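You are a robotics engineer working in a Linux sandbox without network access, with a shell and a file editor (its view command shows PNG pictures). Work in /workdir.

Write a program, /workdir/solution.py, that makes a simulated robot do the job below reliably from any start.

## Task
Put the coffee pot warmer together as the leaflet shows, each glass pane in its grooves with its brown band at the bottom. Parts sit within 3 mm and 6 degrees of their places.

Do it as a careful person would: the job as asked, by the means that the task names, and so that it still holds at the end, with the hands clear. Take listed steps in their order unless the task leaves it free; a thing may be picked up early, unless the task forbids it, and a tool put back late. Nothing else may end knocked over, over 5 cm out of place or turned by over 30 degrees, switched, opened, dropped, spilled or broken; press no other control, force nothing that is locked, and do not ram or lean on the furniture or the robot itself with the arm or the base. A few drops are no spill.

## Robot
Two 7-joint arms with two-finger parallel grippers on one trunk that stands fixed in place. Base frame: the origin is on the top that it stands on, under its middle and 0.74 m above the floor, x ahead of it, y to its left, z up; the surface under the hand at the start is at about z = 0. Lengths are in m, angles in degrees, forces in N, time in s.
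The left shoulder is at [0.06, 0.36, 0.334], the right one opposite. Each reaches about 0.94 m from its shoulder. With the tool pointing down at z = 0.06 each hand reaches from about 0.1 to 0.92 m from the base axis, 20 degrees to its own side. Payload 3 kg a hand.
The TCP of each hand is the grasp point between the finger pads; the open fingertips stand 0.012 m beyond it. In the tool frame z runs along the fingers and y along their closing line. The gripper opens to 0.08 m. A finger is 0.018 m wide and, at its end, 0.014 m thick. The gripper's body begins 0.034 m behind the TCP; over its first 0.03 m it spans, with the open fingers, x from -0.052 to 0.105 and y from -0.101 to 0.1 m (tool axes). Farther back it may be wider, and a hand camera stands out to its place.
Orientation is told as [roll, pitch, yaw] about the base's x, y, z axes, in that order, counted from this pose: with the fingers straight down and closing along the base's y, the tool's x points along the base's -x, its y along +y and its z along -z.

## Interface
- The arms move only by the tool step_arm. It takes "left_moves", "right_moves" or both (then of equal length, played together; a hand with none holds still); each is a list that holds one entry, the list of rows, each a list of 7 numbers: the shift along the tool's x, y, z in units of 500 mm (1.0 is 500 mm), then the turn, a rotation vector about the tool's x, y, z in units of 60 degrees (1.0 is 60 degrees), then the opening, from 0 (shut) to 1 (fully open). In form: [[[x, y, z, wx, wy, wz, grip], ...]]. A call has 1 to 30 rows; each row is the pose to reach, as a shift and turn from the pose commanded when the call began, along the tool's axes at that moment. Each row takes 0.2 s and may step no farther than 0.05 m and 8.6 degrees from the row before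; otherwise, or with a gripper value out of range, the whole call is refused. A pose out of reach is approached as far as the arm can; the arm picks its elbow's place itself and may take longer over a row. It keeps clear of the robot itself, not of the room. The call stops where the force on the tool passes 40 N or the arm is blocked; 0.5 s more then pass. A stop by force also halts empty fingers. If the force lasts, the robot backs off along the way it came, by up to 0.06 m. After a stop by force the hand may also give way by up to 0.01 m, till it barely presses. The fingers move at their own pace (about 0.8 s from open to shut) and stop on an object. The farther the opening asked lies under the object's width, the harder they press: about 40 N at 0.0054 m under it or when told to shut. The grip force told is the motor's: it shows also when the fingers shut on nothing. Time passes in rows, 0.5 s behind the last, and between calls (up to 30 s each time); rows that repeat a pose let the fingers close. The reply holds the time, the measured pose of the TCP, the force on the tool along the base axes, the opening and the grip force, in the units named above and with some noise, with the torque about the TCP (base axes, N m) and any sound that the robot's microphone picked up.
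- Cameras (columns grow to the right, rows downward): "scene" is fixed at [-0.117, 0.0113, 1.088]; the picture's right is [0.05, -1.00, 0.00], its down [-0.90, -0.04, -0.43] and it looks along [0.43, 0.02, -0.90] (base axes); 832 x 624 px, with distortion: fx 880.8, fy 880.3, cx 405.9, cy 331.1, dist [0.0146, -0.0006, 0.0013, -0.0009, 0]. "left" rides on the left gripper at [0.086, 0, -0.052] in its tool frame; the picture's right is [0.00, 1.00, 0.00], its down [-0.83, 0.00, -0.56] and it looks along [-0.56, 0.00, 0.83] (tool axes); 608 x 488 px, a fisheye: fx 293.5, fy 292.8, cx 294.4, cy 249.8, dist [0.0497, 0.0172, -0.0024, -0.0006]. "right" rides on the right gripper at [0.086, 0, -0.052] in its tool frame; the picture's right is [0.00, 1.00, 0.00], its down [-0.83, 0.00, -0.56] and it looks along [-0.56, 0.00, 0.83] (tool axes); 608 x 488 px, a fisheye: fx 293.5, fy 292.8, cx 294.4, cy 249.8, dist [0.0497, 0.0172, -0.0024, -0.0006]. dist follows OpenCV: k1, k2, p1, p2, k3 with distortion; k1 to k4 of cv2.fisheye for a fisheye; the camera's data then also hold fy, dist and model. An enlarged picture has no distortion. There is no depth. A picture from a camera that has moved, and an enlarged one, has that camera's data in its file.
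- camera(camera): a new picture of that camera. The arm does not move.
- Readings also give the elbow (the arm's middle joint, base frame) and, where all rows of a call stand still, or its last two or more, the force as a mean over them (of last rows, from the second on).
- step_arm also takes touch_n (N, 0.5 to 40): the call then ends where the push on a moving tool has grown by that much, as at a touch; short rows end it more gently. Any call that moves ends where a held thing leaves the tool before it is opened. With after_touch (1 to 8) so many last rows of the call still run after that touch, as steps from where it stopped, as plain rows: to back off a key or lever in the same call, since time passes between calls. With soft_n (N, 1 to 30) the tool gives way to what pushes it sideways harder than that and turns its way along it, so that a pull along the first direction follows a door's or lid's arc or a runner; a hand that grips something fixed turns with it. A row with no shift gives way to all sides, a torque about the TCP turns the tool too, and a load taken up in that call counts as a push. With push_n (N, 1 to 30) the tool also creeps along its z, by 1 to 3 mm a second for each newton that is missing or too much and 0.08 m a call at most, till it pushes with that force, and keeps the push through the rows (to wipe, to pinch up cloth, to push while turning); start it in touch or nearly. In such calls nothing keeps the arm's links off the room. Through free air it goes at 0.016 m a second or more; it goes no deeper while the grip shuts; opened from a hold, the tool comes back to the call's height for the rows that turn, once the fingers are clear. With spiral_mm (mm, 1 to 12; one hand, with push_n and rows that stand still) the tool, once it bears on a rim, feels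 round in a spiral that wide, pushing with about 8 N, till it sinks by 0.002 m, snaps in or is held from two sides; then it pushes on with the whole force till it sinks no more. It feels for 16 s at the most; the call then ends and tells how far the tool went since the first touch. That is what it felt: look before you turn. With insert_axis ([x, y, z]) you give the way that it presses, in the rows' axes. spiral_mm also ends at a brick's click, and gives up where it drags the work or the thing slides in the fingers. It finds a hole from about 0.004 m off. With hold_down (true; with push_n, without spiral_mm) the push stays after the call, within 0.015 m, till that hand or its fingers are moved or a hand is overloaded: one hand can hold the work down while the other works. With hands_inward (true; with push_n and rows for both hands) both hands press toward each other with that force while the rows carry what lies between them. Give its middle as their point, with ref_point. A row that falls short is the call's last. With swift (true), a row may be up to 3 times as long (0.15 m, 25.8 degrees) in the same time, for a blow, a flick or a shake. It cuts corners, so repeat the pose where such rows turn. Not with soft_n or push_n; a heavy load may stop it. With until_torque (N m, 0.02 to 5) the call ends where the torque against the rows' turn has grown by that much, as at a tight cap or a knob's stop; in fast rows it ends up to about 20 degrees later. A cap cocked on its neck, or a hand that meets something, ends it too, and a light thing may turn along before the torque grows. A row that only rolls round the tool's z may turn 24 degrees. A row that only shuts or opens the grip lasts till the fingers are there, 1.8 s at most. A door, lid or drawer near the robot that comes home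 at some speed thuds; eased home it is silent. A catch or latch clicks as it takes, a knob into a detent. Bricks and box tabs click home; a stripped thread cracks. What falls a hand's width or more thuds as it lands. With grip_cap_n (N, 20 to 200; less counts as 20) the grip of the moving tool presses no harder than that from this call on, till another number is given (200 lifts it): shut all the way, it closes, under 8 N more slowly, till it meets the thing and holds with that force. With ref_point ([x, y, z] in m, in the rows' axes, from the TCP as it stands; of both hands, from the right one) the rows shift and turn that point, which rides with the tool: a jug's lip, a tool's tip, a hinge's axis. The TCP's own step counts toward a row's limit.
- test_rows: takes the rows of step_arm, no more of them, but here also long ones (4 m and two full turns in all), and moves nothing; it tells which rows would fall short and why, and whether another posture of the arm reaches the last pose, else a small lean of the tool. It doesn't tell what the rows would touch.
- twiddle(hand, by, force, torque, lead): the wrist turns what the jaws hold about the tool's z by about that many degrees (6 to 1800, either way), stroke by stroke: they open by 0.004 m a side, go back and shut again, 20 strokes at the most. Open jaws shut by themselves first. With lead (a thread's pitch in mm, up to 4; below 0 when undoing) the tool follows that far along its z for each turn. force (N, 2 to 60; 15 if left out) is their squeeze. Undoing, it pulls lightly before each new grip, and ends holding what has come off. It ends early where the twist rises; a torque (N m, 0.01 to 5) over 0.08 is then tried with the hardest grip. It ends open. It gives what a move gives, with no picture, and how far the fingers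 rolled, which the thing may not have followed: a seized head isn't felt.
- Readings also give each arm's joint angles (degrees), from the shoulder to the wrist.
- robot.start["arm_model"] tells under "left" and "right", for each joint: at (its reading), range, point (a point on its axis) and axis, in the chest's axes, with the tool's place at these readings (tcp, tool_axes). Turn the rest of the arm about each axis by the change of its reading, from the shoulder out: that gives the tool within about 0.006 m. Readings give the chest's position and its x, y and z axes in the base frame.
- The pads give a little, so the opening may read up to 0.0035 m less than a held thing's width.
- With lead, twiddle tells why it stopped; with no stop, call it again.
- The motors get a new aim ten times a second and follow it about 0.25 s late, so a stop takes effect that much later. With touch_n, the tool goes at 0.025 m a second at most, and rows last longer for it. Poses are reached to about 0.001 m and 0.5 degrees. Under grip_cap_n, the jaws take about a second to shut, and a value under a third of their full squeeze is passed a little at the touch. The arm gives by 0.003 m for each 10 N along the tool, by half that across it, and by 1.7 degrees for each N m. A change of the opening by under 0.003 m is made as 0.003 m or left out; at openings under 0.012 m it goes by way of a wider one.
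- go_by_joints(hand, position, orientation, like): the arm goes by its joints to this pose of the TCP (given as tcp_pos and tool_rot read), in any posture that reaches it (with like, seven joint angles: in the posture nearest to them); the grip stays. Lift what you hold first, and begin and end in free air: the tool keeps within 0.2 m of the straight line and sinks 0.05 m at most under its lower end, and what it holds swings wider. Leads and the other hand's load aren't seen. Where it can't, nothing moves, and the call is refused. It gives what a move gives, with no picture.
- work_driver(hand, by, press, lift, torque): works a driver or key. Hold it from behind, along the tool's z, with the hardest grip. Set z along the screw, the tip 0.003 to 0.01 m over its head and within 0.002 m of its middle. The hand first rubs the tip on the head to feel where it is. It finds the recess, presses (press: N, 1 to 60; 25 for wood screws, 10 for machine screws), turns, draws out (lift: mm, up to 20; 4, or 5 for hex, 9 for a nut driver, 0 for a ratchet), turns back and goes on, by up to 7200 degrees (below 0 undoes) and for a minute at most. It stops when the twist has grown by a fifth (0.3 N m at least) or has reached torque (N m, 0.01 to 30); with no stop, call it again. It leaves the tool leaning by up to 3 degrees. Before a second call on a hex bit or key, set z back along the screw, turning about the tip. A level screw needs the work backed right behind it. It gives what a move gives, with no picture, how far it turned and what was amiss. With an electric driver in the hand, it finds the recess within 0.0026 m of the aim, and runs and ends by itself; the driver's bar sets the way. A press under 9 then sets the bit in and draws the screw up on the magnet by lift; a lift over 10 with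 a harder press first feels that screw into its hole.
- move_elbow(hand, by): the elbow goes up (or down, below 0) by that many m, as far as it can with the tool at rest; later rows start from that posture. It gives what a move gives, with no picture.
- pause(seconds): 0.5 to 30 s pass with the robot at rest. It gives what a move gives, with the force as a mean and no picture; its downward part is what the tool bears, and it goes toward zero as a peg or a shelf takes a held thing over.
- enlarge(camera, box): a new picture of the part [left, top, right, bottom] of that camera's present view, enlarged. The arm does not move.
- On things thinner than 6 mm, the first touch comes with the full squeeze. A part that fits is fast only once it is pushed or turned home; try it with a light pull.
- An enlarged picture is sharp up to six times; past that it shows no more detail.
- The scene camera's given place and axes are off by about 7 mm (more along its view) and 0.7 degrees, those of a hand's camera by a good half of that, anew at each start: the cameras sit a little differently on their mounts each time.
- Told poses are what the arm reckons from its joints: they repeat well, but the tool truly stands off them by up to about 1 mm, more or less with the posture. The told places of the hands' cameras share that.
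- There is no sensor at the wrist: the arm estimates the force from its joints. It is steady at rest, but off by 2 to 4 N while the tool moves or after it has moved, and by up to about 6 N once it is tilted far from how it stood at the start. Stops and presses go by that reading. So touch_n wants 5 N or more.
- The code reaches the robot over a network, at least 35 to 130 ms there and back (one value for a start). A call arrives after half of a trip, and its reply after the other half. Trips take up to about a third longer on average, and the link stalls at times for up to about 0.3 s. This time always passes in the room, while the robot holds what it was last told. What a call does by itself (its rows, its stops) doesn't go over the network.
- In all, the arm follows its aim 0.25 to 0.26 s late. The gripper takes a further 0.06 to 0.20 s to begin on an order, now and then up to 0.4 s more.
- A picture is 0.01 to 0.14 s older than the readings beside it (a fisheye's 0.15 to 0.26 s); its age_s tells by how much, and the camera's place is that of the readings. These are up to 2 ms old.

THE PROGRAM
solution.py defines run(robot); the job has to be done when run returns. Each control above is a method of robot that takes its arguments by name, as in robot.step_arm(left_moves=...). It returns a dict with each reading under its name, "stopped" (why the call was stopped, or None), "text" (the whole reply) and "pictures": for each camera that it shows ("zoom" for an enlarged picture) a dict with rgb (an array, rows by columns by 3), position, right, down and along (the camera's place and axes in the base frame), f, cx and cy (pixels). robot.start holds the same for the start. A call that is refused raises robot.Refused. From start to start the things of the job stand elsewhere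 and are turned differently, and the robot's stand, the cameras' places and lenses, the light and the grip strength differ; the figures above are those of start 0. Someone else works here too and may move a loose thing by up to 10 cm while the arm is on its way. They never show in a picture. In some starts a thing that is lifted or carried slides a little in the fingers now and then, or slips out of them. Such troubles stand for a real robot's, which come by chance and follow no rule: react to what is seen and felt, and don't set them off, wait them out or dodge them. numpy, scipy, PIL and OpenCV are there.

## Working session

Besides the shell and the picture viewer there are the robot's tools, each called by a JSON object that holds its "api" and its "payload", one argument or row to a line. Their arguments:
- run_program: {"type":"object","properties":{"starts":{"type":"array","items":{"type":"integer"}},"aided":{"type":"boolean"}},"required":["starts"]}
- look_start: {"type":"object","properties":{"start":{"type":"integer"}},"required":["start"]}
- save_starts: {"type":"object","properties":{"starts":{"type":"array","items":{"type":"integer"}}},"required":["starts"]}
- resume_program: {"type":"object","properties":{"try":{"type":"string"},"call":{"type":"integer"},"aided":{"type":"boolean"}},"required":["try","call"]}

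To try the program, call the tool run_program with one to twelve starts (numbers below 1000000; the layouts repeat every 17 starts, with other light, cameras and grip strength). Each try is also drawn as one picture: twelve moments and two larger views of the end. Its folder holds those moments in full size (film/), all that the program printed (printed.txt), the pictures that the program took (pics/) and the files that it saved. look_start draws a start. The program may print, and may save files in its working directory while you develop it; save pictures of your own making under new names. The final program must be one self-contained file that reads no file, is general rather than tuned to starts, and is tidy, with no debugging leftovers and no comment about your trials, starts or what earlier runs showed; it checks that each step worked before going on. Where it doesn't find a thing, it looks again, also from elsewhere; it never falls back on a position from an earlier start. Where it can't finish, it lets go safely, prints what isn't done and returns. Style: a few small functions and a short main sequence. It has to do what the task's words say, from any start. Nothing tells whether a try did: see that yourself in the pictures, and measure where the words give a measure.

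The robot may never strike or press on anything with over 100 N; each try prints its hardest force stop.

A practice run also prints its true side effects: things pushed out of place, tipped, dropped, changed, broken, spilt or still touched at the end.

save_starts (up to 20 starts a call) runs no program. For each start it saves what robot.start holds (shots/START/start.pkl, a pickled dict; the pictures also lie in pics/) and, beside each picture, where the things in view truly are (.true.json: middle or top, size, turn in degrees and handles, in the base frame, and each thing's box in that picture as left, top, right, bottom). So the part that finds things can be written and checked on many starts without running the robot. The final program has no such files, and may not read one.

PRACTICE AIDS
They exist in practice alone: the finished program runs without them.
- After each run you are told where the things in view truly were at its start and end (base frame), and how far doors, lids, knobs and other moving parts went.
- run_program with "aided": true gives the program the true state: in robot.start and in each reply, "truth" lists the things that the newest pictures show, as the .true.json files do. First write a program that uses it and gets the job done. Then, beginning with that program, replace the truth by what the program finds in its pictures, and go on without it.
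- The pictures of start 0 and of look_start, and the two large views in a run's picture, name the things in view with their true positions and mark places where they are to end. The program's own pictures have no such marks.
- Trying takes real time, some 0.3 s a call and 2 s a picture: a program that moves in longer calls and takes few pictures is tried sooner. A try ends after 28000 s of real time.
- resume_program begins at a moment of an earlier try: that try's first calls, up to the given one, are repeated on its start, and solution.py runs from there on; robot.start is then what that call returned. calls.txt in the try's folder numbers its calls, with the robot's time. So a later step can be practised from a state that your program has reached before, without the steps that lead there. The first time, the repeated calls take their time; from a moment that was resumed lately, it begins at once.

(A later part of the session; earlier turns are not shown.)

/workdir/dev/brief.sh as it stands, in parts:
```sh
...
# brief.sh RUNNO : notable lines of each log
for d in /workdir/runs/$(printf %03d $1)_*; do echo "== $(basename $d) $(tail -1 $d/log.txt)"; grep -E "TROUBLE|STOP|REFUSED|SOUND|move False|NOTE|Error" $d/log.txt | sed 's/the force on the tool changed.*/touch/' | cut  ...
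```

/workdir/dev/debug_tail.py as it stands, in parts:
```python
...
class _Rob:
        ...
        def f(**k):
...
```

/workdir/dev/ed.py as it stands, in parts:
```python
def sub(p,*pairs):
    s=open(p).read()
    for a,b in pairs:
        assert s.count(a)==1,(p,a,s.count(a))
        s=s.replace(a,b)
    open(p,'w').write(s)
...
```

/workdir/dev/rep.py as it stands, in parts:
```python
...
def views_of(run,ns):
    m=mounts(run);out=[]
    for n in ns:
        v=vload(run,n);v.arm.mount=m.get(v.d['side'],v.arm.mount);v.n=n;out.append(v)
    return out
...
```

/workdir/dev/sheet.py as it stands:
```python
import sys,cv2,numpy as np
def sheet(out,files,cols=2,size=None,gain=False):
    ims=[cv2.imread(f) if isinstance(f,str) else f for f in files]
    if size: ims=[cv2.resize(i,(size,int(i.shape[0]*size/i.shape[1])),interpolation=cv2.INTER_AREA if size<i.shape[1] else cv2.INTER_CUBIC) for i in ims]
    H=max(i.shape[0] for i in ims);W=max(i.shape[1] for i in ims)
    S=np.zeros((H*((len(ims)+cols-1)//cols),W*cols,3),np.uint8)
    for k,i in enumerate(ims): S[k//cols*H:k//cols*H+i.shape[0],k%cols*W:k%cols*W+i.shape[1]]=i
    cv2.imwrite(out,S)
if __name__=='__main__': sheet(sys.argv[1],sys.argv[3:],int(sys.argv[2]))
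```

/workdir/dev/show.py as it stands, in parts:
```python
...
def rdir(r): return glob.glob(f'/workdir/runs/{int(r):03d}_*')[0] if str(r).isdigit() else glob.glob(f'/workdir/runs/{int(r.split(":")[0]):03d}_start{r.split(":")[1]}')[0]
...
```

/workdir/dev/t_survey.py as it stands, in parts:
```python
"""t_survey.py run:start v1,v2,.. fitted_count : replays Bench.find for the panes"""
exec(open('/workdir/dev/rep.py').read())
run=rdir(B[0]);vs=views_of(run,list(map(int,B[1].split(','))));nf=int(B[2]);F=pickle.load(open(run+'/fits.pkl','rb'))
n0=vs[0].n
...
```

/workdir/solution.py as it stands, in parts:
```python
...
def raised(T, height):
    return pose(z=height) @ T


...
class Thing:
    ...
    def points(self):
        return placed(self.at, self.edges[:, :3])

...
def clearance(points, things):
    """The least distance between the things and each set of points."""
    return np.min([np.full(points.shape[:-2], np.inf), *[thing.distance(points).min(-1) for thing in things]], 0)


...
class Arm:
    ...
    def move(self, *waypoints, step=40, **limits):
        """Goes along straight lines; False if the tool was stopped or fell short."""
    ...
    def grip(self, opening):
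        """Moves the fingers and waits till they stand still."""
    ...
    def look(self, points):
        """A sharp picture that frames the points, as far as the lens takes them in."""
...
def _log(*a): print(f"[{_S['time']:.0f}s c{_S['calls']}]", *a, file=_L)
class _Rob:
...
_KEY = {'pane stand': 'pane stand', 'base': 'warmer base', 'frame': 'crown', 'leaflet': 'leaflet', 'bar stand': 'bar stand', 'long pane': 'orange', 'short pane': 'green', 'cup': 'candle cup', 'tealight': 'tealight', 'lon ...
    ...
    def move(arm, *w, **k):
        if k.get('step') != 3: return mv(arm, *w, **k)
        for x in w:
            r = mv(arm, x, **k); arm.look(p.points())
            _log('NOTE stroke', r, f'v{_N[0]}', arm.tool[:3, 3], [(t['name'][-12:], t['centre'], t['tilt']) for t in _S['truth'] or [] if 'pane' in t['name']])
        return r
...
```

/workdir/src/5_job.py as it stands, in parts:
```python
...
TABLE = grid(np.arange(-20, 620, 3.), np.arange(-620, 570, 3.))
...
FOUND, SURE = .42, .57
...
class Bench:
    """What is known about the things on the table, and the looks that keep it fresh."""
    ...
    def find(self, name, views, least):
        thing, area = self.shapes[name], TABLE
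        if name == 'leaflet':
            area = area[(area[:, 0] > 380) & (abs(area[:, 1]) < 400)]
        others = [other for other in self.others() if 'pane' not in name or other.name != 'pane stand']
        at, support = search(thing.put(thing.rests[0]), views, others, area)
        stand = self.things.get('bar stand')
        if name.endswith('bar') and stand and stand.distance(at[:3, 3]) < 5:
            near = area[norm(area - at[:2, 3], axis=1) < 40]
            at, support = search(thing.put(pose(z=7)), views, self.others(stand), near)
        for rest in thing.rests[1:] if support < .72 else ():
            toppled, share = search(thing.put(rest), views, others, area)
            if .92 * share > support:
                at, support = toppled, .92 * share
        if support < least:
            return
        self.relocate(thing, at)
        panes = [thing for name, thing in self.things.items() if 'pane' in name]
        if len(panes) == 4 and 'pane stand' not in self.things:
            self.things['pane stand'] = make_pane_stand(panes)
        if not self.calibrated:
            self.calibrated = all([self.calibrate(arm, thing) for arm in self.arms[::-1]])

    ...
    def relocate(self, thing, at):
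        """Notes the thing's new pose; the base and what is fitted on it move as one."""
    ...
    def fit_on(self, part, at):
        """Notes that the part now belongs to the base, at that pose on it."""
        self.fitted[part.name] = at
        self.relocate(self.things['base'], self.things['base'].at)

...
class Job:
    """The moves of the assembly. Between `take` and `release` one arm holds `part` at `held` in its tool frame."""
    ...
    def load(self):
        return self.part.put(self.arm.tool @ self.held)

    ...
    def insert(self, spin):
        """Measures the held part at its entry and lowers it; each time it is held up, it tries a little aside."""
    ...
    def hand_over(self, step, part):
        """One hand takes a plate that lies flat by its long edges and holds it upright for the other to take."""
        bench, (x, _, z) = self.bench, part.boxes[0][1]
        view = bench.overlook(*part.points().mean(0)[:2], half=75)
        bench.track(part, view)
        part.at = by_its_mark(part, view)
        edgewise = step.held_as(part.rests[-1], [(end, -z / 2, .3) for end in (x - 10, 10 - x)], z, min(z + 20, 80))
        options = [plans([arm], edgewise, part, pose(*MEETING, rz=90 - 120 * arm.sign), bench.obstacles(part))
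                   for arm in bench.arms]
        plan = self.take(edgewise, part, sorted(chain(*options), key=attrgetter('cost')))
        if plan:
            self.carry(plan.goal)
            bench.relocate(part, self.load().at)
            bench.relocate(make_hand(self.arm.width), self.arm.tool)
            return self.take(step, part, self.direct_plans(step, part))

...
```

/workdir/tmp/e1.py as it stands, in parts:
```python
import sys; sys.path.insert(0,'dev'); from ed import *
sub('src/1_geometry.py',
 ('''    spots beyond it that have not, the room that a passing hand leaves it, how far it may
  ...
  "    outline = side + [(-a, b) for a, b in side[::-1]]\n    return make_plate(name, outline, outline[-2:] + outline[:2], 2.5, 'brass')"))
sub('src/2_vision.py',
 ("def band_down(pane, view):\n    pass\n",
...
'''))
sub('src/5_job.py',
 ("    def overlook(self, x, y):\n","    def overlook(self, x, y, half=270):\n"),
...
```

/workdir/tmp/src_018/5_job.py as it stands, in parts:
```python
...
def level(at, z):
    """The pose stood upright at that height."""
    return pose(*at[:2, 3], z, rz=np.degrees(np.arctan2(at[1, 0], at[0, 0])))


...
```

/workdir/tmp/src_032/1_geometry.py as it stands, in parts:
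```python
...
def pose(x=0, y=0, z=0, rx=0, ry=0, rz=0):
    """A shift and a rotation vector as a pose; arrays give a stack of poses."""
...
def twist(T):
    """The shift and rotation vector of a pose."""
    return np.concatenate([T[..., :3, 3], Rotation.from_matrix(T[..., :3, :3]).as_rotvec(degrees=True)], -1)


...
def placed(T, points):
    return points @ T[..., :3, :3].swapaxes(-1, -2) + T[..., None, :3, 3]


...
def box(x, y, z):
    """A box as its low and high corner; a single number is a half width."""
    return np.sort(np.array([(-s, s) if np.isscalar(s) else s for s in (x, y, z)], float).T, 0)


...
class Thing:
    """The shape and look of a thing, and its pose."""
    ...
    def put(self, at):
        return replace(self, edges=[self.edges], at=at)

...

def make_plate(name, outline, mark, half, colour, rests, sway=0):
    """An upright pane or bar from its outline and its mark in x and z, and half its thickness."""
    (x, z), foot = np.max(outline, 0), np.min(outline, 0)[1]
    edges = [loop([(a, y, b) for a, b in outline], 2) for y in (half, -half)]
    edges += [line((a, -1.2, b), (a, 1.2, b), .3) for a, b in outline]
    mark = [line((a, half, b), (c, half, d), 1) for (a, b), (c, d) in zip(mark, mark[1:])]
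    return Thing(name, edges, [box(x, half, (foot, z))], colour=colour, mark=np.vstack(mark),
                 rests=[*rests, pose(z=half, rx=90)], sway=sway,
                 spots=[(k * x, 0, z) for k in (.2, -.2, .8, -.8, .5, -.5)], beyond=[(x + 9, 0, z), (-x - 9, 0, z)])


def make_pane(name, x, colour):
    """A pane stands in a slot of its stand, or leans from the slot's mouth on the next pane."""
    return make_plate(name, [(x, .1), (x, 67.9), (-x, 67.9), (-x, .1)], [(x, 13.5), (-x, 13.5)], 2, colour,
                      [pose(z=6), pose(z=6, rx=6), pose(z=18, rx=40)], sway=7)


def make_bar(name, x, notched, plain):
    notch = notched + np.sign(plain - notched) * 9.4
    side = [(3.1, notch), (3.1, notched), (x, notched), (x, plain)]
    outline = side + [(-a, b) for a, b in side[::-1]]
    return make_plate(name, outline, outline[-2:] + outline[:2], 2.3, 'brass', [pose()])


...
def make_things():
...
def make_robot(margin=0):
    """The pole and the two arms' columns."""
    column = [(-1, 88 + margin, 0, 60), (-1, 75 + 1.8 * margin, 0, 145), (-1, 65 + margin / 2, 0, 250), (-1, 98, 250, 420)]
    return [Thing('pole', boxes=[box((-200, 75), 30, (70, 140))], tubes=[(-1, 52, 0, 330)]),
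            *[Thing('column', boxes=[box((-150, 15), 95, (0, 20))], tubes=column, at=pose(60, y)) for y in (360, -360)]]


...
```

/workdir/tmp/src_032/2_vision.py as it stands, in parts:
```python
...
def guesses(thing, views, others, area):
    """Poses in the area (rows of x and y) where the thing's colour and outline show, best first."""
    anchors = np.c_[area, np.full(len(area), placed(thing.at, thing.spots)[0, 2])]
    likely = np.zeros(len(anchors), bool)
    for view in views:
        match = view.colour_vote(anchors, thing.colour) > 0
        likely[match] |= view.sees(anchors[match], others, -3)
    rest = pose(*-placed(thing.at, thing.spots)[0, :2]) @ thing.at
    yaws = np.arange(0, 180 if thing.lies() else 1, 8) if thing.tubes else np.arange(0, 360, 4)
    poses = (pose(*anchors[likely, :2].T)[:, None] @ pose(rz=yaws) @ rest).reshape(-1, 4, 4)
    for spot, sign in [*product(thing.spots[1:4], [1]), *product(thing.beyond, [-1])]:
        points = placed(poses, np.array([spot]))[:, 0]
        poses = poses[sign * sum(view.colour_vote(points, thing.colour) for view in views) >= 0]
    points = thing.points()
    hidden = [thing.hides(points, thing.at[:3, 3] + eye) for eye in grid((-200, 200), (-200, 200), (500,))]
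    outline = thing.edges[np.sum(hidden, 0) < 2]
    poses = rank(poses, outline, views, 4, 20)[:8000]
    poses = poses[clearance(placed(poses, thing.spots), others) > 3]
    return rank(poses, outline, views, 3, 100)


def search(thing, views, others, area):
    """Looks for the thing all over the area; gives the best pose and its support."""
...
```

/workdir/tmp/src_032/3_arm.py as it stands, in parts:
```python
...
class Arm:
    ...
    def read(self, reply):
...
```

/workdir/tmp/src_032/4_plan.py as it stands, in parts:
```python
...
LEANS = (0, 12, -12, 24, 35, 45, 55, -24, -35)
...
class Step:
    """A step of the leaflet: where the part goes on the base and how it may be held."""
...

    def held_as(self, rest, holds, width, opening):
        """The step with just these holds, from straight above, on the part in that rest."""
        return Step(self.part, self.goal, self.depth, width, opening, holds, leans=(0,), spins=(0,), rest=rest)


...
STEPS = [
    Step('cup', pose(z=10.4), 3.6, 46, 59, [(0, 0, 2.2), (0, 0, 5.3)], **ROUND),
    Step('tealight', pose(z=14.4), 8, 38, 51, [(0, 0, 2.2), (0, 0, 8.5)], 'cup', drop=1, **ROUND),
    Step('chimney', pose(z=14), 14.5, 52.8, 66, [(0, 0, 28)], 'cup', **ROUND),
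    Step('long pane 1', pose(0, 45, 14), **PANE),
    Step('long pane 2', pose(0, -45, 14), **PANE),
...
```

```bash
cd /workdir; grep -E "slipped out" runs/*/log.txt | cut -c1-140; for r in 030_start113 030_start106; do grep -B7 -A1 "slipped out" runs/$r/log.txt | cut -c1-200; done
```

```text
runs/013_start2/log.txt:[132s c59] TROUBLE the cup slipped out of the fingers
runs/013_start7/log.txt:[277s c158] TROUBLE the chimney slipped out of the fingers
runs/015_start36/log.txt:[154s c79] TROUBLE the cup slipped out of the fingers
runs/016_start52/log.txt:[438s c255] TROUBLE the short pane 1 slipped out of the fingers
runs/017_start66/log.txt:[260s c110] TROUBLE the cup slipped out of the fingers
runs/017_start71/log.txt:[263s c130] TROUBLE the cup slipped out of the fingers
runs/018_start81/log.txt:[568s c314] TROUBLE the frame slipped out of the fingers
runs/018_start81/log.txt:[802s c422] TROUBLE the short bar slipped out of the fingers
runs/018_start87/log.txt:[567s c324] TROUBLE the long bar slipped out of the fingers
runs/018_start88/log.txt:[613s c370] TROUBLE the frame slipped out of the fingers
runs/024_start84/log.txt:[682s c79] TROUBLE the long pane 1 slipped out of the fingers
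runs/030_start106/log.txt:[396s c200] TROUBLE the long pane 1 slipped out of the fingers
runs/030_start113/log.txt:[550s c282] TROUBLE the short pane 1 slipped out of the fingers
[538s c273]   v44 settle short pane 1 0.71 d[-6.8  -2.3  -0.2  -0.4  -0.02  0.1 ] 
[542s c276]   v45 settle short pane 1 0.68 d[ 0.1   0.15  0.1   0.03  0.01 -0.  ] 
[546s c278]     move True z68.9 off[-0.02 -0.08 -0.07] goal F[1.7, -1.0, 1.0] w17.3
[548s c280] grip right 0 -> 3.5 F24.4 at[341.9 148.2  68.8]
[549s c281] TOOK short pane 1 ('right', np.float64(4.8), np.float64(0.0), array([  0.,   0.,  63.,   0.,  -0., 180.]))
[550s c282] STOP step_arm stopped in row 4 (right hand): the held thing left the tool; the commanded pose is now the measured one | []
[550s c282]     move False z186.7 off[-0.42 -0.78  0.08] goal[ 26.58 136.62  -2.11] F[1.0, -0.9, 0.2] w0.0 q[  6.1  29.3  57.9 118.4 -32.9  50.   16.2]
[550s c282] TROUBLE the short pane 1 slipped out of the fingers
[572s c290] grip left 80 -> 80.0 F0.0 at[354.3 390.2 350.2]
[384s c191]   v32 settle long pane 1 0.82 d[-0.79 -0.9   0.09 -1.11  0.03  0.11] 
[388s c194]   v33 settle long pane 1 0.89 d[ 0.13 -0.71  0.04 -0.45  0.12 -0.23] 
[392s c196]     move True z69.0 off[0.04 0.01 0.02] goal F[0.7, -0.1, 1.6] w16.7
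[394s c198] grip left 0 -> 3.4 F43.6 at[375.5  60.3  69. ]
[395s c199] TOOK long pane 1 ('left', np.float64(5.3), np.float64(0.0), array([ 0.,  0., 63.,  0., -0.,  0.]))
[396s c200] STOP step_arm stopped in row 4 (left hand): the held thing left the tool; the commanded pose is now the measured one | []
[396s c200]     move False z186.6 off[ 1.14 -0.19 -0.03] goal[ -9.09 190.44  -2.33] F[0.5, -1.5, -1.7] w0.0 q[-23.3 -11.9  68.4 148.   18.8  38.3 -43.1]
[396s c200] TROUBLE the long pane 1 slipped out of the fingers
[405s c205] grip left 80 -> 79.9 F0.0 at[354.4 390.3 349.7]
```

```bash
cd /workdir; cat dev/topple_tail.py dev/lying_tail.py; cat dev/rep.py; cat dev/off.py | head -40; ls runs | tr '\n' ' ' | cut -c1-3000
```

```text
# ---- practice set-up: lay some parts on their sides (dev only)
def _topple(robot):
    job = Job(robot); bench = job.bench
    for arm in bench.arms: arm.move(raised(arm.aim, 370 - arm.aim[2, 3]))
    bench.survey()
    for name in ('long pane 1', 'short bar', 'short pane 1', 'long bar', 'chimney'):
        step = next(s for s in STEPS if s.part == name); part = bench.things[name]
        try:
            spots = grid(np.arange(130, 480, 15), np.arange(-480, 490, 15), (10,))
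            room = clearance(spots[:, None], bench.others(part)); spot = spots[room.argmax()]
            at = pose(*spot[:2], rz=(spot[0] * 7 + spot[1] * 3) % 180)
            loose = replace(step, leans=LEANS if part.tubes else (0, 12, -12, 24, -24, 35))
            goal = at @ pose(z=4) @ part.on_side() @ pose(z=-23) if part.tubes else at @ pose(0, 25 * (part.sway > 0), 6) @ pose(rx=10 if part.sway else 24)
            plan = job.take(step, part, plans(bench.arms, loose, part, goal, bench.obstacles(part)))
            if plan is None: continue
            job.carry(plan.goal); job.bring(plan.goal @ inv(job.held), touch_n=12); job.release()
            bench.relocate(part, at @ part.on_side() @ pose(z=-part.edges[:, 2].max() / 2))
            job.arm.look(part.points())
        except Trouble: job.let_go()
    bench.use(None)
def run(robot): _topple(_Rob(robot))

# ---- dev only: fit only the lying plates
def _only(robot):
    job = Job(robot); bench = job.bench
    for arm in bench.arms: arm.move(raised(arm.aim, 370 - arm.aim[2, 3]))
    print(bench.survey())
    for step in STEPS:
        part = bench.things[step.part]
        if part.lies() and part.boxes or step.part == 'frame':
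            try: job.fit_part(step)
            except (Trouble, robot.Refused) as t: print(t); job.let_go(); bench.survey()
    bench.use(None)
def run(robot): _only(_Rob(robot))
"""replay helpers"""
import sys,re; B=sys.argv[1:]; sys.argv=['x']
exec(open('/workdir/dev/show.py').read().split("if __name__")[0])
def mounts(run):
    m={}
    for f in sorted(glob.glob(run+'/v*.pkl'))[12:40]:
        d=pickle.load(open(f,'rb'));m[d['side']]=d['mount']
    return m
def views_of(run,ns):
    m=mounts(run);out=[]
    for n in ns:
        v=vload(run,n);v.arm.mount=m.get(v.d['side'],v.arm.mount);v.n=n;out.append(v)
    return out
def true_pose(o): return pose(*np.array(o['centre'][:2])*1000,o['foot_top_z'][0]*1000,rz=o['yaw'])
"""offline helpers: load src modules + saved pictures"""
import pickle,glob,sys,time,os
sys.path.insert(0,'/workdir/dev')
for f in sorted(glob.glob('/workdir/src/[0-9]_*.py')): exec(compile(open(f).read(),f,'exec'))
from sheet import sheet
np.set_printoptions(suppress=True,linewidth=200,precision=2)
class FakeArm:
    def __init__(s): s.mount=pose();s.table_colour=None
def toolpose(l,h):
    T=pose(*np.array(l[h+'_tcp_pos'])*1000);T[:3,:3]=Rotation.from_euler('xyz',l[h+'_tool_rot'],degrees=True).as_matrix()@np.diag([-1.,1,-1]);return T
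def load(f,arms):
    d=pickle.load(open(f,'rb'));l=d['last'];p=d['pic']
    h=min(('left','right'),key=lambda h:norm(np.array(l[h+'_tcp_pos'])-p['position']))
    a=arms.setdefault(h,FakeArm());a.tool=toolpose(l,h);a.width=l[h+'_gripper_width']*1000
    v=View(p,a);v.last=l;v.raw=p['rgb']
    if a.table_colour is None: a.table_colour=np.median(v.rgb.reshape(-1,3),0)+4
    return v
def overlay(v,things,others=None,z=2,raw=None):
    im=cv2.resize((v.raw if raw is None else raw)[...,::-1],None,fx=z,fy=z,interpolation=cv2.INTER_CUBIC)
    for t in things:
        e=visible_edges(t,v,[o for o in (things if others is None else others) if o is not t])
        if len(e):
            uv=v.project(placed(t.at,e[:,:3]))[0];w=v.edge_points(e,t.at,.15)[2]
            for p,ww in zip(uv,w): cv2.circle(im,tuple(((p+.5)*z*16-8).astype(int)),10*z,(0,255,0) if ww>.4 else (0,0,255),-1,cv2.LINE_AA,4)
    return im
KEY={'pane stand':'pane stand','base':'warmer base','frame':'crown','leaflet':'leaflet','bar stand':'bar stand','long pane':'orange','short pane':'green','cup':'candle cup','tealight':'tealight','long bar':'long brass','short bar':'short brass','chimney':'chimney'}
def truth_err(t,truth):
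    key=KEY[t.name.rstrip(' 12')];c=[o for o in truth if key in o['name']]
    if not c: return None
    o=min(c,key=lambda o:norm(np.array(o['centre'][:2])*1000-t.at[:2,3]))
    yaw=np.degrees(np.arctan2(t.at[1,0],t.at[0,0]))
    return np.r_[t.at[:2,3]-np.array(o['centre'][:2])*1000,t.at[2,3]-o['foot_top_z'][0]*1000,0 if t.tubes else (yaw-o['yaw']+45)%90-45]
def sdir(s): return f'/workdir/runs/00{4 if s<9 else 5}_start{17+s}'
def all_truth(s):
    out={}
    for f in glob.glob(sdir(s)+'/survey*.pkl'):
        for o in pickle.load(open(f,'rb'))['last']['truth']: out[o['name'],tuple(o['centre'])]=o
    for o in pickle.load(open(sdir(s)+'/truth0.pkl','rb')): out[o['name'],tuple(o['centre'])]=o
    return list(out.values())
002_start0 003_start0 004_start17 004_start18 004_start19 004_start20 004_start21 004_start22 004_start23 004_start24 004_start25 005_start26 005_start27 005_start28 005_start29 005_start30 005_start31 005_start32 005_start33 006_start0 007_start0 008_start3 009_start0 010_start0 011_start0 011_start6 012_start0 013_start0 013_start1 013_start2 013_start3 013_start4 013_start5 013_start6 013_start7 014_start6 015_start35 015_start36 015_start38 015_start40 015_start41 015_start42 015_start43 015_start44 015_start46 015_start47 015_start48 015_start49 016_start51 016_start52 016_start53 016_start54 016_start55 016_start56 016_start57 016_start58 016_start59 016_start60 016_start61 016_start62 017_start63 017_start64 017_start65 017_start66 017_start67 017_start71 017_start74 017_start77 018_start78 018_start79 018_start80 018_start81 018_start82 018_start83 018_start84 018_start85 018_start86 018_start87 018_start88 018_start89 019_start79 019_start84 020_start84 021_start84 022_start84 023_start84 024_start84 025_start84 026_start79 027_start100 027_start101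 027_start90 027_start91 027_start92 027_start93 027_start94 027_start95 027_start96 027_start97 027_start98 027_start99 028_start99 029_start78 030_start102 030_start103 030_start104 030_start105 030_start106 030_start107 030_start108 030_start109 030_start110 030_start111 030_start112 030_start113 031_start106 032_start113 033_start113 
```

```bash
cd /workdir; python - <<'E'
import sys; sys.path.insert(0,'dev')
from ed import *
sub('src/1_geometry.py',
('''def make_plate(name, outline, mark, half, colour, rests, sway=0):
    """An upright pane or bar from its outline and its mark in x and z, and half its thickness."""''',
'''def make_plate(name, outline, mark, half, colour, rests, shelf, sway=0):
    """An upright pane or bar from its outline and its mark in x and z, and half its thickness.
    Besides its rests it may lie flat on its stand, at the shelf's height, or on the table."""'''),
("rests=[*rests, pose(z=half, rx=90)], sway=sway,","rests=[*rests, *pose(z=(shelf + half, half), rx=90)], sway=sway,"),
("pose(z=18, rx=40)], sway=7)","pose(z=18, rx=40)], 20, sway=7)"),
("'brass', [pose()])","'brass', [pose()], 14)"))
sub('src/4_plan.py',
('''    def held_as(self, rest, holds, width, opening):
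        """The step with just these holds, from straight above, on the part in that rest."""
        return Step(self.part, self.goal, self.depth, width, opening, holds, leans=(0,), spins=(0,), rest=rest)''',
'''    def held_as(self, rest, holds, width, opening, leans=(0,)):
        """The step with just these holds on the part in that rest."""
        return Step(self.part, self.goal, self.depth, width, opening, holds, leans=leans, spins=(0,), rest=rest)'''))
sub('src/5_job.py',
('''        edgewise = step.held_as(part.rests[-1], [(end, -z / 2, .3) for end in (x - 10, 10 - x)], z, min(z + 20, 80))
''','''        holds = [(end, -z / 2, tip) for tip in (.3, 1.5, -5) for end in (x - 10, 10 - x)]
        edgewise = step.held_as(part.rests[-1], holds, z, min(z + 20, 80), LEANS)
'''))
E
grep -nE "TROUBLE" runs/027_*/log.txt runs/030_*/log.txt | cut -c1-130; grep -nE "search|v[0-9]+ " runs/033*/log.txt | awk '{print $3,$4,$5,$6}' | head -60 | tr '\n' ';'
```

```text
runs/027_start95/log.txt:35:[155s c67] TROUBLE the tealight is no longer where it was
runs/027_start95/log.txt:77:[378s c163] TROUBLE not found: tealight
runs/027_start95/log.txt:98:[530s c225] TROUBLE not found: tealight
runs/027_start95/log.txt:118:[667s c282] TROUBLE not found: tealight
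runs/027_start95/log.txt:138:[804s c339] TROUBLE not found: tealight
runs/027_start99/log.txt:35:[164s c67] TROUBLE the tealight is no longer where it was
runs/027_start99/log.txt:75:[288s c125] TROUBLE the tealight cannot be reached
runs/027_start99/log.txt:93:[344s c153] TROUBLE the tealight cannot be reached
runs/027_start99/log.txt:111:[422s c179] TROUBLE the tealight cannot be reached
runs/027_start99/log.txt:128:[500s c205] TROUBLE the tealight cannot be reached
runs/030_start102/log.txt:197:[580s c358] TROUBLE the short bar is no longer where it was
runs/030_start103/log.txt:47:[219s c98] TROUBLE the cup is no longer where it was
runs/030_start106/log.txt:108:[396s c200] TROUBLE the long pane 1 slipped out of the fingers
runs/030_start106/log.txt:143:[606s c269] TROUBLE the long pane 1 cannot be reached
runs/030_start106/log.txt:185:[861s c333] TROUBLE the long pane 1 is no longer where it was
runs/030_start106/log.txt:229:[1151s c405] TROUBLE the fingers did not close on the long pane 1
runs/030_start108/log.txt:153:[424s c263] TROUBLE the short pane 2 cannot be reached
runs/030_start108/log.txt:173:[486s c301] TROUBLE the short pane 2 cannot be reached
runs/030_start108/log.txt:191:[566s c335] TROUBLE the short pane 2 cannot be reached
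runs/030_start108/log.txt:209:[646s c369] TROUBLE the short pane 2 cannot be reached
runs/030_start109/log.txt:199:[515s c309] TROUBLE the long pane 1 does not go into its place
runs/030_start109/log.txt:335:[919s c552] TROUBLE the short bar is no longer where it was
runs/030_start109/log.txt:343:[1008s c587] TROUBLE the short bar is no longer where it was
runs/030_start109/log.txt:350:[1094s c620] TROUBLE the short bar is no longer where it was
runs/030_start109/log.txt:357:[1180s c653] TROUBLE the short bar is no longer where it was
runs/030_start110/log.txt:38:[150s c67] TROUBLE the hand was stopped on its way down to the long bar
runs/030_start112/log.txt:211:[645s c377] TROUBLE the short bar is no longer where it was
runs/030_start113/log.txt:54:[226s c104] TROUBLE the tealight is no longer where it was
runs/030_start113/log.txt:150:[550s c282] TROUBLE the short pane 1 slipped out of the fingers
runs/030_start113/log.txt:184:[806s c363] TROUBLE the fingers did not close on the short pane 1
runs/030_start113/log.txt:198:[896s c396] TROUBLE the short pane 1 cannot be reached
runs/030_start113/log.txt:224:[1133s c473] TROUBLE the fingers did not close on the short pane 1
search base 0.67 at[314.15;v5 settle base 0.62;v6 settle base 0.69;v7 settle base 0.65;v8 settle base 0.67;v5 settle base 0.62;v6 settle base 0.69;v7 settle base 0.65;v8 settle base 0.67;v9 settle base 0.60;v10 settle base 0.67;v11 settle base 0.65;v12 settle base 0.63;v9 settle base 0.60;v10 settle base 0.67;v11 settle base 0.65;v12 settle base 0.63;search frame 0.81 at[;search leaflet 0.77 at[;search bar stand 0.77;search short pane 1;search short pane 1;search short pane 1;search short pane 1;search short pane 2;search short pane 2;search short pane 2;search short pane 2;search long bar 0.84;search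 short bar 0.75;v13 settle short pane;v14 settle short pane;NOTE stroke True v15;NOTE stroke True v16;NOTE stroke True v17;search base 0.69 at[315.57;search frame 0.81 at[;search leaflet 0.76 at[;search bar stand 0.74;search short pane 1;search short pane 1;search short pane 1;search short pane 1;search short pane 2;search short pane 2;search short pane 2;search short pane 2;search long bar 0.84;search short bar 0.74;v22 settle short pane;v23 settle short pane;v24 find_in_fingers short pane;v24 settle base 0.71;v25 find_in_fingers short pane;v25 settle base 0.73;v26 settle base 0.69;v26 settle short pane;v27 settle short pane;v28 settle short pane;v29 find_in_fingers short pane;
```

```bash
cd /workdir; cat > dev/t_rests.py <<'E'
"""t_rests.py run:start v1,v2,.. nfitted : supports of every rest of the plates, with and without the stands as occluders"""
exec(open('/workdir/dev/rep.py').read())
run=rdir(B[0]);vs=views_of(run,list(map(int,B[1].split(','))));nf=int(B[2]);F=pickle.load(open(run+'/fits.pkl','rb'))
n0=vs[0].n
b=Bench.__new__(Bench);b.fixtures,b.shapes=make_robot(),make_things();b.things,b.fitted,b.calibrated={},{},True
base=[f for f in F if f[1]=='base' and (f[0]<n0 or n0==1)][-1 if n0>1 else 8][3];b.relocate(b.shapes['base'],base)
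for st in STEPS[:nf]: b.fit_on(b.shapes[st.part],st.goal)
st=[at for f in F for n,at in f[5] if n=='pane stand']
stand=Thing('pane stand', boxes=[box(32, 76, (0, 20))], at=st[0] if st else pose(*map(float,B[3].split(',')[:2]),rz=float(B[3].split(',')[2])))
for name in b.shapes:
    if name in b.things: continue
    t=b.shapes[name]
    if 'pane' in name:
        for rest in t.rests:
            out=[]
            for others in (b.others(),b.others()+[stand]):
                at,s=search(t.put(rest),vs,others,TABLE);out.append(f'{s:.2f} {placed(at,np.array([[0,0,34.]]))[0].round()}')
            print(name,f'z{rest[2,3]:.0f} rx{twist(rest)[3]:.0f}',*out,sep=' | ',flush=True)
    if name in('frame','leaflet','bar stand') or 'pane' in name: b.find(name,vs,FOUND)
E
export OMP_NUM_THREADS=1; (python dev/t_rests.py 33:113 1,2,3,4 5 397,124,-114 > tmp/a.txt 2>&1 & python dev/t_rests.py 30:103 1,2,3,4 0 > tmp/b.txt 2>&1; wait); cat tmp/a.txt tmp/b.txt
```

```text
short pane 1 | z6 rx0 | 0.57 [381. 130.  40.] | 0.57 [381. 130.  40.]
short pane 1 | z6 rx6 | 0.68 [382. 130.  40.] | 0.68 [382. 130.  40.]
short pane 1 | z18 rx40 | 0.79 [364. 142.  44.] | 0.79 [364. 142.  44.]
short pane 1 | z22 rx90 | 0.65 [422. 121.  22.] | 0.65 [422. 121.  22.]
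short pane 1 | z2 rx90 | 0.59 [433. 116.   2.] | 0.59 [433. 116.   2.]
short pane 2 | z6 rx0 | 0.61 [385. 128.  40.] | 0.61 [385. 128.  40.]
short pane 2 | z6 rx6 | 0.77 [382. 130.  40.] | 0.77 [382. 130.  40.]
short pane 2 | z18 rx40 | 0.53 [408. 128.  45.] | 0.53 [408. 128.  45.]
short pane 2 | z22 rx90 | 0.13 [365. 142.  22.] | 0.13 [365. 142.  22.]
short pane 2 | z2 rx90 | 0.63 [433. 116.   2.] | 0.63 [433. 116.   2.]
long pane 1 | z6 rx0 | 0.83 [379. 182.  40.] | 0.84 [379. 182.  40.]
long pane 1 | z6 rx6 | 0.69 [382. 183.  40.] | 0.70 [382. 183.  40.]
long pane 1 | z18 rx40 | 0.53 [403. 189.  44.] | 0.51 [402. 188.  45.]
long pane 1 | z22 rx90 | 0.58 [365. 180.  22.] | 0.58 [365. 180.  22.]
long pane 1 | z2 rx90 | 0.49 [413. 193.   2.] | 0.49 [198. -80.   2.]
long pane 2 | z6 rx0 | 0.69 [419. 194.  40.] | 0.75 [419. 194.  40.]
long pane 2 | z6 rx6 | 0.67 [421. 195.  40.] | 0.69 [421. 195.  40.]
long pane 2 | z18 rx40 | 0.49 [397. 187.  45.] | 0.47 [362. 187.  44.]
long pane 2 | z22 rx90 | 0.60 [365. 180.  22.] | 0.58 [359. 178.  22.]
long pane 2 | z2 rx90 | 0.49 [361. 178.   2.] | 0.49 [198. -80.   2.]
short pane 1 | z6 rx0 | 0.70 [340. 170.  40.] | 0.76 [305. 159.  40.]
short pane 1 | z6 rx6 | 0.60 [346. 172.  40.] | 0.65 [305. 159.  40.]
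short pane 1 | z18 rx40 | 0.57 [322. 174.  45.] | 0.49 [322. 174.  45.]
short pane 1 | z22 rx90 | 0.57 [337. 178.  22.] | 0.00 [  0. -34.  22.]
short pane 1 | z2 rx90 | 0.51 [383. 192.   2.] | 0.00 [  0. -34.   2.]
short pane 2 | z6 rx0 | 0.69 [305. 159.  40.] | 0.76 [305. 159.  40.]
short pane 2 | z6 rx6 | 0.58 [302. 153.  40.] | 0.65 [305. 159.  40.]
short pane 2 | z18 rx40 | 0.43 [321. 174.  45.] | 0.49 [321. 174.  45.]
short pane 2 | z22 rx90 | 0.37 [335. 175.  22.] | 0.00 [  0. -34.  22.]
short pane 2 | z2 rx90 | 0.39 [336. 175.   2.] | 0.00 [  0. -34.   2.]
```

```bash
cd /workdir; python - <<'E'
import sys; sys.path.insert(0,'dev')
from ed import *
sub('src/2_vision.py',("poses = poses[clearance(placed(poses, thing.spots), others) > 3]","poses = poses[clearance(placed(raised(poses, 1.5), thing.spots), others) > 3]"))
sub('src/5_job.py',('''        others = [other for other in self.others() if 'pane' not in name or other.name != 'pane stand']
        at, support = search(thing.put(thing.rests[0]), views, others, area)
''','''        at, support = search(thing.put(thing.rests[0]), views, self.others(), area)
'''),('''        for rest in thing.rests[1:] if support < .72 else ():
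            toppled, share = search(thing.put(rest), views, others, area)
''','''        for rest in thing.rests[1:] if support < (.72 if self.fitted else least) else ():
            toppled, share = search(thing.put(rest), views, self.others(), area)
'''))
E
cat > dev/drop_tail.py <<'E'

# ---- dev only: practice set-up; every pane and bar is let go once above where it was taken
_carry, _dropped, _rnd = Job.carry, set(), np.random.default_rng()
def _carry2(s, goal):
    name = s.step.part
    if ('pane' in name or 'bar' in name) and name not in _dropped and s.step in STEPS and s.part.at[2, 2] > .9:
        _dropped.add(name); side = _rnd.choice((-1, 1)); arm = s.arm
        up = level(s.part.at, 0)
        arm.move(up @ pose(y=2.5 * side, z=60) @ inv(up) @ arm.aim); arm.grip(30); arm.grip(0); arm.look(s.part.points())
        _log('NOTE dropped', name, f'v{_N[0]}', [(t['centre'], t['tilt'], t['yaw']) for t in _S['truth'] or [] if _KEY[name.rstrip(' 12')] in t['name']])
    _carry(s, goal)
Job.carry = _carry2
E
dev/build.sh; cat dev/drop_tail.py >> solution.py; python -m py_compile solution.py
```

```text
1368 solution.py
```

{"api": "run_program", "payload": {
  "starts": [108,103,104,105],
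  "aided": true
}}

```text
start 108: the program ran to its end; ended at 982 s after 464 calls; force stops 0; side effects: none; picture: runs/034_start108/film.png
truly, at the start (base frame, m): brass candle cup middle [0.292, 0.417, 0.006], turned -54.0 degrees; white tealight middle [0.451, -0.039, 0.008], turned -156.0 degrees; short glass chimney middle [0.478, 0.323, 0.023], turned 179.0 degrees; short green glass pane middle [0.23, 0.28, 0.04], turned -107.0 degrees; short green glass pane middle [0.268, 0.268, 0.04], turned -107.0 degrees; long orange glass pane middle [0.306, 0.256, 0.04], turned -107.0 degrees; long orange glass pane middle [0.344, 0.244, 0.04], turned -107.0 degrees; bronze crown frame middle [0.441, -0.209, 0.008], turned -6.0 degrees; long brass grate bar middle [0.136, 0.16, 0.009], turned 71.0 degrees; short brass grate bar middle [0.453, 0.047, 0.009], turned -49.0 degrees; leaflet middle [0.644, 0.034, 0.133], turned -90.0 degrees; bronze warmer base middle [0.315, 0.07, 0.047], turned -90.0 degrees; beech pane stand middle [0.287, 0.262, 0.01], turned -107.0 degrees
truly, at the end (base frame, m): brass candle cup middle [0.314, 0.07, 0.016], turned 156.0 degrees; white tealight middle [0.315, 0.071, 0.022], turned -66.0 degrees; short glass chimney middle [0.315, 0.07, 0.037], turned 142.0 degrees; short green glass pane middle [0.237, 0.297, 0.04], turned -83.0 degrees; short green glass pane middle [0.274, 0.3, 0.04], turned -84.0 degrees; long orange glass pane middle [0.27, 0.071, 0.048], turned -90.0 degrees; long orange glass pane middle [0.399, 0.248, 0.002], turned -119.0 degrees; bronze crown frame middle [0.441, -0.209, 0.008], turned -6.0 degrees; long brass grate bar middle [0.136, 0.16, 0.009], turned 71.0 degrees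; short brass grate bar middle [0.453, 0.047, 0.009], turned -49.0 degrees
the long pane 1 slipped out of the fingers
the long pane 2 slipped out of the fingers
the fingers did not close on the long pane 2
the hand was stopped on its way down to the long pane 2
the long pane 2 cannot be reached
the long pane 2 cannot be reached
Not done: long pane 2, short pane 1, short pane 2, frame, long bar, short bar

start 103: the program ran to its end; ended at 1389 s after 625 calls; force stops 0; side effects: none; picture: runs/034_start103/film.png
truly, at the start (base frame, m): brass candle cup middle [0.176, -0.122, 0.006], turned 169.0 degrees; white tealight middle [0.48, 0.245, 0.008], turned -81.0 degrees; short glass chimney middle [0.106, -0.019, 0.023], turned 33.0 degrees; short green glass pane middle [0.302, 0.158, 0.04], turned -72.0 degrees; short green glass pane middle [0.341, 0.17, 0.04], turned -72.0 degrees; long orange glass pane middle [0.379, 0.182, 0.04], turned -72.0 degrees; long orange glass pane middle [0.417, 0.194, 0.04], turned -72.0 degrees; bronze crown frame middle [0.408, -0.266, 0.008], turned -86.0 degrees; long brass grate bar middle [0.23, -0.073, 0.009], turned -86.0 degrees; short brass grate bar middle [0.166, -0.21, 0.009], turned -1.0 degrees; leaflet middle [0.613, -0.032, 0.133], turned -98.0 degrees; beech pane stand middle [0.36, 0.176, 0.01], turned -72.0 degrees
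truly, at the end (base frame, m): brass candle cup middle [0.315, -0.03, 0.016], turned 79.0 degrees; white tealight middle [0.315, -0.031, 0.022], turned -36.0 degrees; short glass chimney middle [0.315, -0.029, 0.037], turned 10.0 degrees; short green glass pane middle [0.302, 0.158, 0.04], turned -72.0 degrees; short green glass pane middle [0.341, 0.17, 0.04], turned -72.0 degrees; long orange glass pane middle [0.271, -0.038, 0.081], turned -90.0 degrees; long orange glass pane middle [0.384, 0.184, 0.022], turned -72.0 degrees; bronze crown frame middle [0.408, -0.266, 0.008], turned -86.0 degrees; long brass grate bar middle [0.23, -0.073, 0.009], turned -86.0 degrees; short brass grate bar middle [0.166, -0.21, 0.009], turned -1.0 degrees
the long pane 1 slipped out of the fingers
the long pane 2 slipped out of the fingers
the long pane 2 does not go into its place
the long pane 2 is no longer where it was
the long pane 2 is no longer where it was
the long pane 2 cannot be stood up again
Not done: long pane 2, short pane 1, short pane 2, frame, long bar, short bar

start 104: the program ran to its end; ended at 893 s after 399 calls; force stops 0; side effects: none; picture: runs/034_start104/film.png
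truly, at the start (base frame, m): brass candle cup middle [0.29, 0.287, 0.006], turned -101.0 degrees; white tealight middle [0.078, 0.149, 0.008], turned 104.0 degrees; short glass chimney middle [0.158, 0.174, 0.023], turned -162.0 degrees; short green glass pane middle [0.338, 0.159, 0.04], turned -78.0 degrees; short green glass pane middle [0.377, 0.167, 0.04], turned -78.0 degrees; long orange glass pane middle [0.416, 0.175, 0.04], turned -78.0 degrees; long orange glass pane middle [0.455, 0.183, 0.04], turned -78.0 degrees; bronze crown frame middle [0.438, -0.228, 0.008], turned 101.0 degrees; long brass grate bar middle [0.167, -0.24, 0.009], turned 125.0 degrees; short brass grate bar middle [0.19, -0.134, 0.009], turned 168.0 degrees; leaflet middle [0.634, -0.05, 0.133], turned -90.0 degrees; beech pane stand middle [0.397, 0.171, 0.01], turned -78.0 degrees; bronze warmer base middle [0.315, -0.03, 0.047], turned -90.0 degrees
truly, at the end (base frame, m): brass candle cup middle [0.315, -0.03, 0.016], turned -87.0 degrees; white tealight middle [0.315, -0.03, 0.022], turned 164.0 degrees; short glass chimney middle [0.316, -0.03, 0.037], turned -57.0 degrees; short green glass pane middle [0.338, 0.159, 0.04], turned -78.0 degrees; short green glass pane middle [0.377, 0.167, 0.04], turned -78.0 degrees; long orange glass pane middle [0.27, -0.031, 0.048], turned -90.0 degrees; long orange glass pane middle [0.431, 0.16, 0.022], turned -73.0 degrees; bronze crown frame middle [0.438, -0.228, 0.008], turned 101.0 degrees; long brass grate bar middle [0.167, -0.24, 0.009], turned 125.0 degrees; short brass grate bar middle [0.19, -0.134, 0.009], turned 168.0 degrees
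the long pane 1 slipped out of the fingers
the long pane 2 slipped out of the fingers
the long pane 2 cannot be stood up again
the long pane 2 cannot be stood up again
the long pane 2 cannot be stood up again
the long pane 2 cannot be stood up again
Not done: long pane 2, short pane 1, short pane 2, frame, long bar, short bar

start 105: the program ran to its end; ended at 1092 s after 509 calls; force stops 0; side effects: none; picture: runs/034_start105/film.png
truly, at the start (base frame, m): brass candle cup middle [0.475, -0.028, 0.006], turned -157.0 degrees; white tealight middle [0.086, 0.103, 0.008], turned -38.0 degrees; short glass chimney middle [0.275, 0.256, 0.023], turned 28.0 degrees; short green glass pane middle [0.344, 0.093, 0.04], turned -77.0 degrees; short green glass pane middle [0.383, 0.101, 0.04], turned -77.0 degrees; long orange glass pane middle [0.422, 0.11, 0.04], turned -77.0 degrees; long orange glass pane middle [0.461, 0.119, 0.04], turned -77.0 degrees; bronze crown frame middle [0.306, -0.42, 0.008], turned -99.0 degrees; long brass grate bar middle [0.132, -0.049, 0.009], turned 43.0 degrees; short brass grate bar middle [0.048, -0.157, 0.009], turned -96.0 degrees; leaflet middle [0.64, -0.116, 0.133], turned -90.0 degrees; beech pane stand middle [0.403, 0.106, 0.01], turned -77.0 degrees; bronze warmer base middle [0.315, -0.08, 0.047], turned -90.0 degrees
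truly, at the end (base frame, m): brass candle cup middle [0.315, -0.08, 0.016], turned -30.0 degrees; white tealight middle [0.315, -0.08, 0.022], turned -46.0 degrees; short glass chimney middle [0.315, -0.08, 0.037], turned -47.0 degrees; short green glass pane middle [0.342, 0.093, 0.04], turned -78.0 degrees; short green glass pane middle [0.417, 0.201, 0.002], turned 4.0 degrees; long orange glass pane middle [0.36, -0.08, 0.048], turned -90.0 degrees; long orange glass pane middle [0.27, -0.081, 0.048], turned -90.0 degrees; bronze crown frame middle [0.306, -0.42, 0.008], turned -99.0 degrees; long brass grate bar middle [0.132, -0.049, 0.009], turned 43.0 degrees; short brass grate bar middle [0.048, -0.157, 0.009], turned -96.0 degrees
the long pane 1 slipped out of the fingers
the long pane 2 slipped out of the fingers
the short pane 1 slipped out of the fingers
the short pane 1 cannot be reached
the short pane 1 cannot be reached
the short pane 1 cannot be reached
the short pane 1 is no longer where it was
Not done: short pane 1, short pane 2, frame, long bar, short bar
```

```bash
cd /workdir; for d in runs/034_*; do echo == $d; grep -E "TROUBLE|STOP|NOTE (dropped|moved|hold)|search (long|short) pane|TOOK.*pane" $d/log.txt | awk '/dropped/{f=1} f' | sed 's/np.float64//g; s/the force on the tool changed.*/touch/' | grep -E "TROUBLE|STOP|NOTE|TOOK" | cut -c1-190 | head -24; done
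```

```text
== runs/034_start103
[373s c204] NOTE dropped long pane 1 v34 [([0.398, 0.188, 0.044], 40, -72.0), ([0.42, 0.195, 0.04], 6, -72.0)]
[376s c205] TROUBLE the long pane 1 slipped out of the fingers
[585s c286] TOOK long pane 1 ('right', (6.4), (0.0), array([ 0.,  0., 68.,  0., -0.,  0.]))
[633s c317] TOOK long pane 2 ('right', (5.0), (0.0), array([  0.,   0.,  63.,   0.,  -0., 180.]))
[640s c324] NOTE dropped long pane 2 v52 [([0.27, -0.03, 0.048], 0, -90.0), ([0.384, 0.184, 0.022], 90, -72.0)]
[644s c325] TROUBLE the long pane 2 slipped out of the fingers
[755s c369] TOOK long pane 2 ('left', (6.7), (180.0), array([ 0.,  0., 68.,  0., -0.,  0.]))
[765s c376] NOTE hold long pane 2 v60 [ -1.11 -13.67   0.13] err[ -0.4   4.9 -22.1] tilt0
[770s c379] STOP step_arm stopped in row 5 (left hand): touch
[775s c383] NOTE hold long pane 2 v61 [ 1.26 13.84 -0.15] err[-0.3  3.5 -7.2] tilt0
[780s c387] NOTE hold long pane 2 v62 [ -0.76 -13.85  -0.08] err[ -0.3   4.6 -21.4] tilt0
[786s c390] STOP step_arm stopped in row 10 (left hand): touch
[792s c394] NOTE hold long pane 2 v63 [ 0.55 13.81  0.05] err[ -0.3  10.  -11. ] tilt15
[802s c401] STOP step_arm stopped in row 9 (left hand): touch
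[818s c412] STOP step_arm stopped in row 11 (left hand): touch
[824s c416] NOTE hold long pane 2 v67 [ 1.16 -4.16  0.07] err[ -0.7  16.4 -21.1] tilt34
[828s c420] NOTE hold long pane 2 v68 [-1.05  2.55  0.13] err[ -0.6  16.6 -18.1] tilt34
[834s c423] STOP step_arm stopped in row 11 (left hand): touch
[844s c431] NOTE hold long pane 2 v70 [ 0.39 -2.73  0.15] err[ -0.3  16.8 -19.7] tilt35
[850s c434] STOP step_arm stopped in row 12 (left hand): touch
[860s c442] NOTE hold long pane 2 v72 [ 0.12 -3.1   0.33] err[ -0.5  16.1 -21.7] tilt35
[865s c445] STOP step_arm stopped in row 11 (left hand): touch
[881s c456] STOP step_arm stopped in row 11 (left hand): touch
[897s c467] STOP step_arm stopped in row 10 (left hand): touch
== runs/034_start104
[298s c176] NOTE dropped long pane 1 v30 [([0.416, 0.175, 0.04], 0, -78.0), ([0.458, 0.184, 0.04], 6, -78.0)]
[301s c177] TROUBLE the long pane 1 slipped out of the fingers
[402s c220] TOOK long pane 1 ('left', (5.8), (180.0), array([ 0.,  0., 63.,  0., -0.,  0.]))
[461s c256] TOOK long pane 2 ('right', (5.0), (180.0), array([  0.,   0.,  63.,   0.,  -0., 180.]))
[468s c263] NOTE dropped long pane 2 v42 [([0.27, -0.031, 0.048], 0, -90.0), ([0.431, 0.16, 0.022], 90, -73.0)]
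[472s c264] TROUBLE the long pane 2 slipped out of the fingers
[562s c299] TROUBLE the long pane 2 cannot be stood up again
[669s c332] TROUBLE the long pane 2 cannot be stood up again
[774s c363] TROUBLE the long pane 2 cannot be stood up again
[874s c396] TROUBLE the long pane 2 cannot be stood up again
== runs/034_start105
[304s c174] NOTE dropped long pane 1 v30 [([0.422, 0.11, 0.04], 0, -78.0), ([0.461, 0.112, 0.04], 3, -78.0)]
[307s c175] TROUBLE the long pane 1 slipped out of the fingers
[409s c218] TOOK long pane 1 ('left', (5.9), (0.0), array([ 0.,  0., 68.,  0., -0.,  0.]))
[455s c249] TOOK long pane 2 ('left', (5.4), (180.0), array([ 0.,  0., 63.,  0., -0.,  0.]))
[462s c256] NOTE dropped long pane 2 v42 [([0.424, 0.108, 0.04], 4, -78.0), ([0.27, -0.081, 0.048], 0, -90.0)]
[466s c257] TROUBLE the long pane 2 slipped out of the fingers
[570s c298] TOOK long pane 2 ('left', (5.1), (180.0), array([ 0.,  0., 63.,  0., -0.,  0.]))
[630s c333] TOOK short pane 1 ('right', (5.0), (0.0), array([ 0.,  0., 63.,  0., -0.,  0.]))
[637s c340] NOTE dropped short pane 1 v54 [([0.342, 0.093, 0.04], 0, -78.0), ([0.417, 0.2, 0.002], 90, 5.0)]
[643s c341] TROUBLE the short pane 1 slipped out of the fingers
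[735s c376] TOOK short pane 1 None
[735s c376] TROUBLE the short pane 1 cannot be reached
[823s c407] TOOK short pane 1 None
[823s c407] TROUBLE the short pane 1 cannot be reached
[911s c438] TOOK short pane 1 None
[911s c438] TROUBLE the short pane 1 cannot be reached
[1033s c485] TOOK short pane 1 ('left', (14.1), (0.0), array([ 31.52,  13.11,  33.95, -89.64,   9.42,  -9.42]))
[1054s c492] TROUBLE the short pane 1 is no longer where it was
[1071s c499] TROUBLE the short pane 1 is not seen in the fingers
[1078s c501] STOP step_arm stopped in row 3 (left hand): the held thing left the tool; the commanded pose is now the measured one | []
== runs/034_start108
[326s c180] NOTE dropped long pane 1 v30 [([0.306, 0.256, 0.04], 0, -108.0), ([0.347, 0.243, 0.04], 6, -108.0)]
[329s c181] TROUBLE the long pane 1 slipped out of the fingers
[430s c223] TOOK long pane 1 ('right', (6.7), (180.0), array([ 0.,  0., 63.,  0., -0.,  0.]))
[476s c254] TOOK long pane 2 ('right', (4.9), (0.0), array([ 0.,  0., 63.,  0., -0.,  0.]))
[482s c261] NOTE dropped long pane 2 v42 [([0.27, 0.071, 0.048], 0, -90.0), ([0.376, 0.232, 0.015], 112, -107.0)]
[486s c262] TROUBLE the long pane 2 slipped out of the fingers
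[601s c308] NOTE moved beech pane stand [287. 262.  10.] [ 3. 23.  0.] tilt 0 yaw -95.0
[604s c310] NOTE moved beech pane stand [290. 285.  10.] [ 5. 19.  0.] tilt 0 yaw -83.0
[605s c311] TROUBLE the fingers did not close on the long pane 2
[702s c347] STOP step_arm stopped in row 3 (left hand): touch
[702s c347] TROUBLE the hand was stopped on its way down to the long pane 2
[805s c390] TOOK long pane 2 ('left', (5.6), (0.0), array([ 50.9 ,  10.3 ,  33.95, -90.  ,  -0.  ,   0.  ]))
[811s c395] TOOK long pane 2 None
[811s c395] TROUBLE the long pane 2 cannot be reached
[826s c398] TROUBLE the long pane 2 is not seen in the fingers
[941s c447] TOOK long pane 2 ('left', (5.6), (0.0), array([ 50.9 ,  10.3 ,  33.95, -90.  ,  -0.  ,   0.  ]))
[947s c452] TOOK long pane 2 None
[947s c452] TROUBLE the long pane 2 cannot be reached
```

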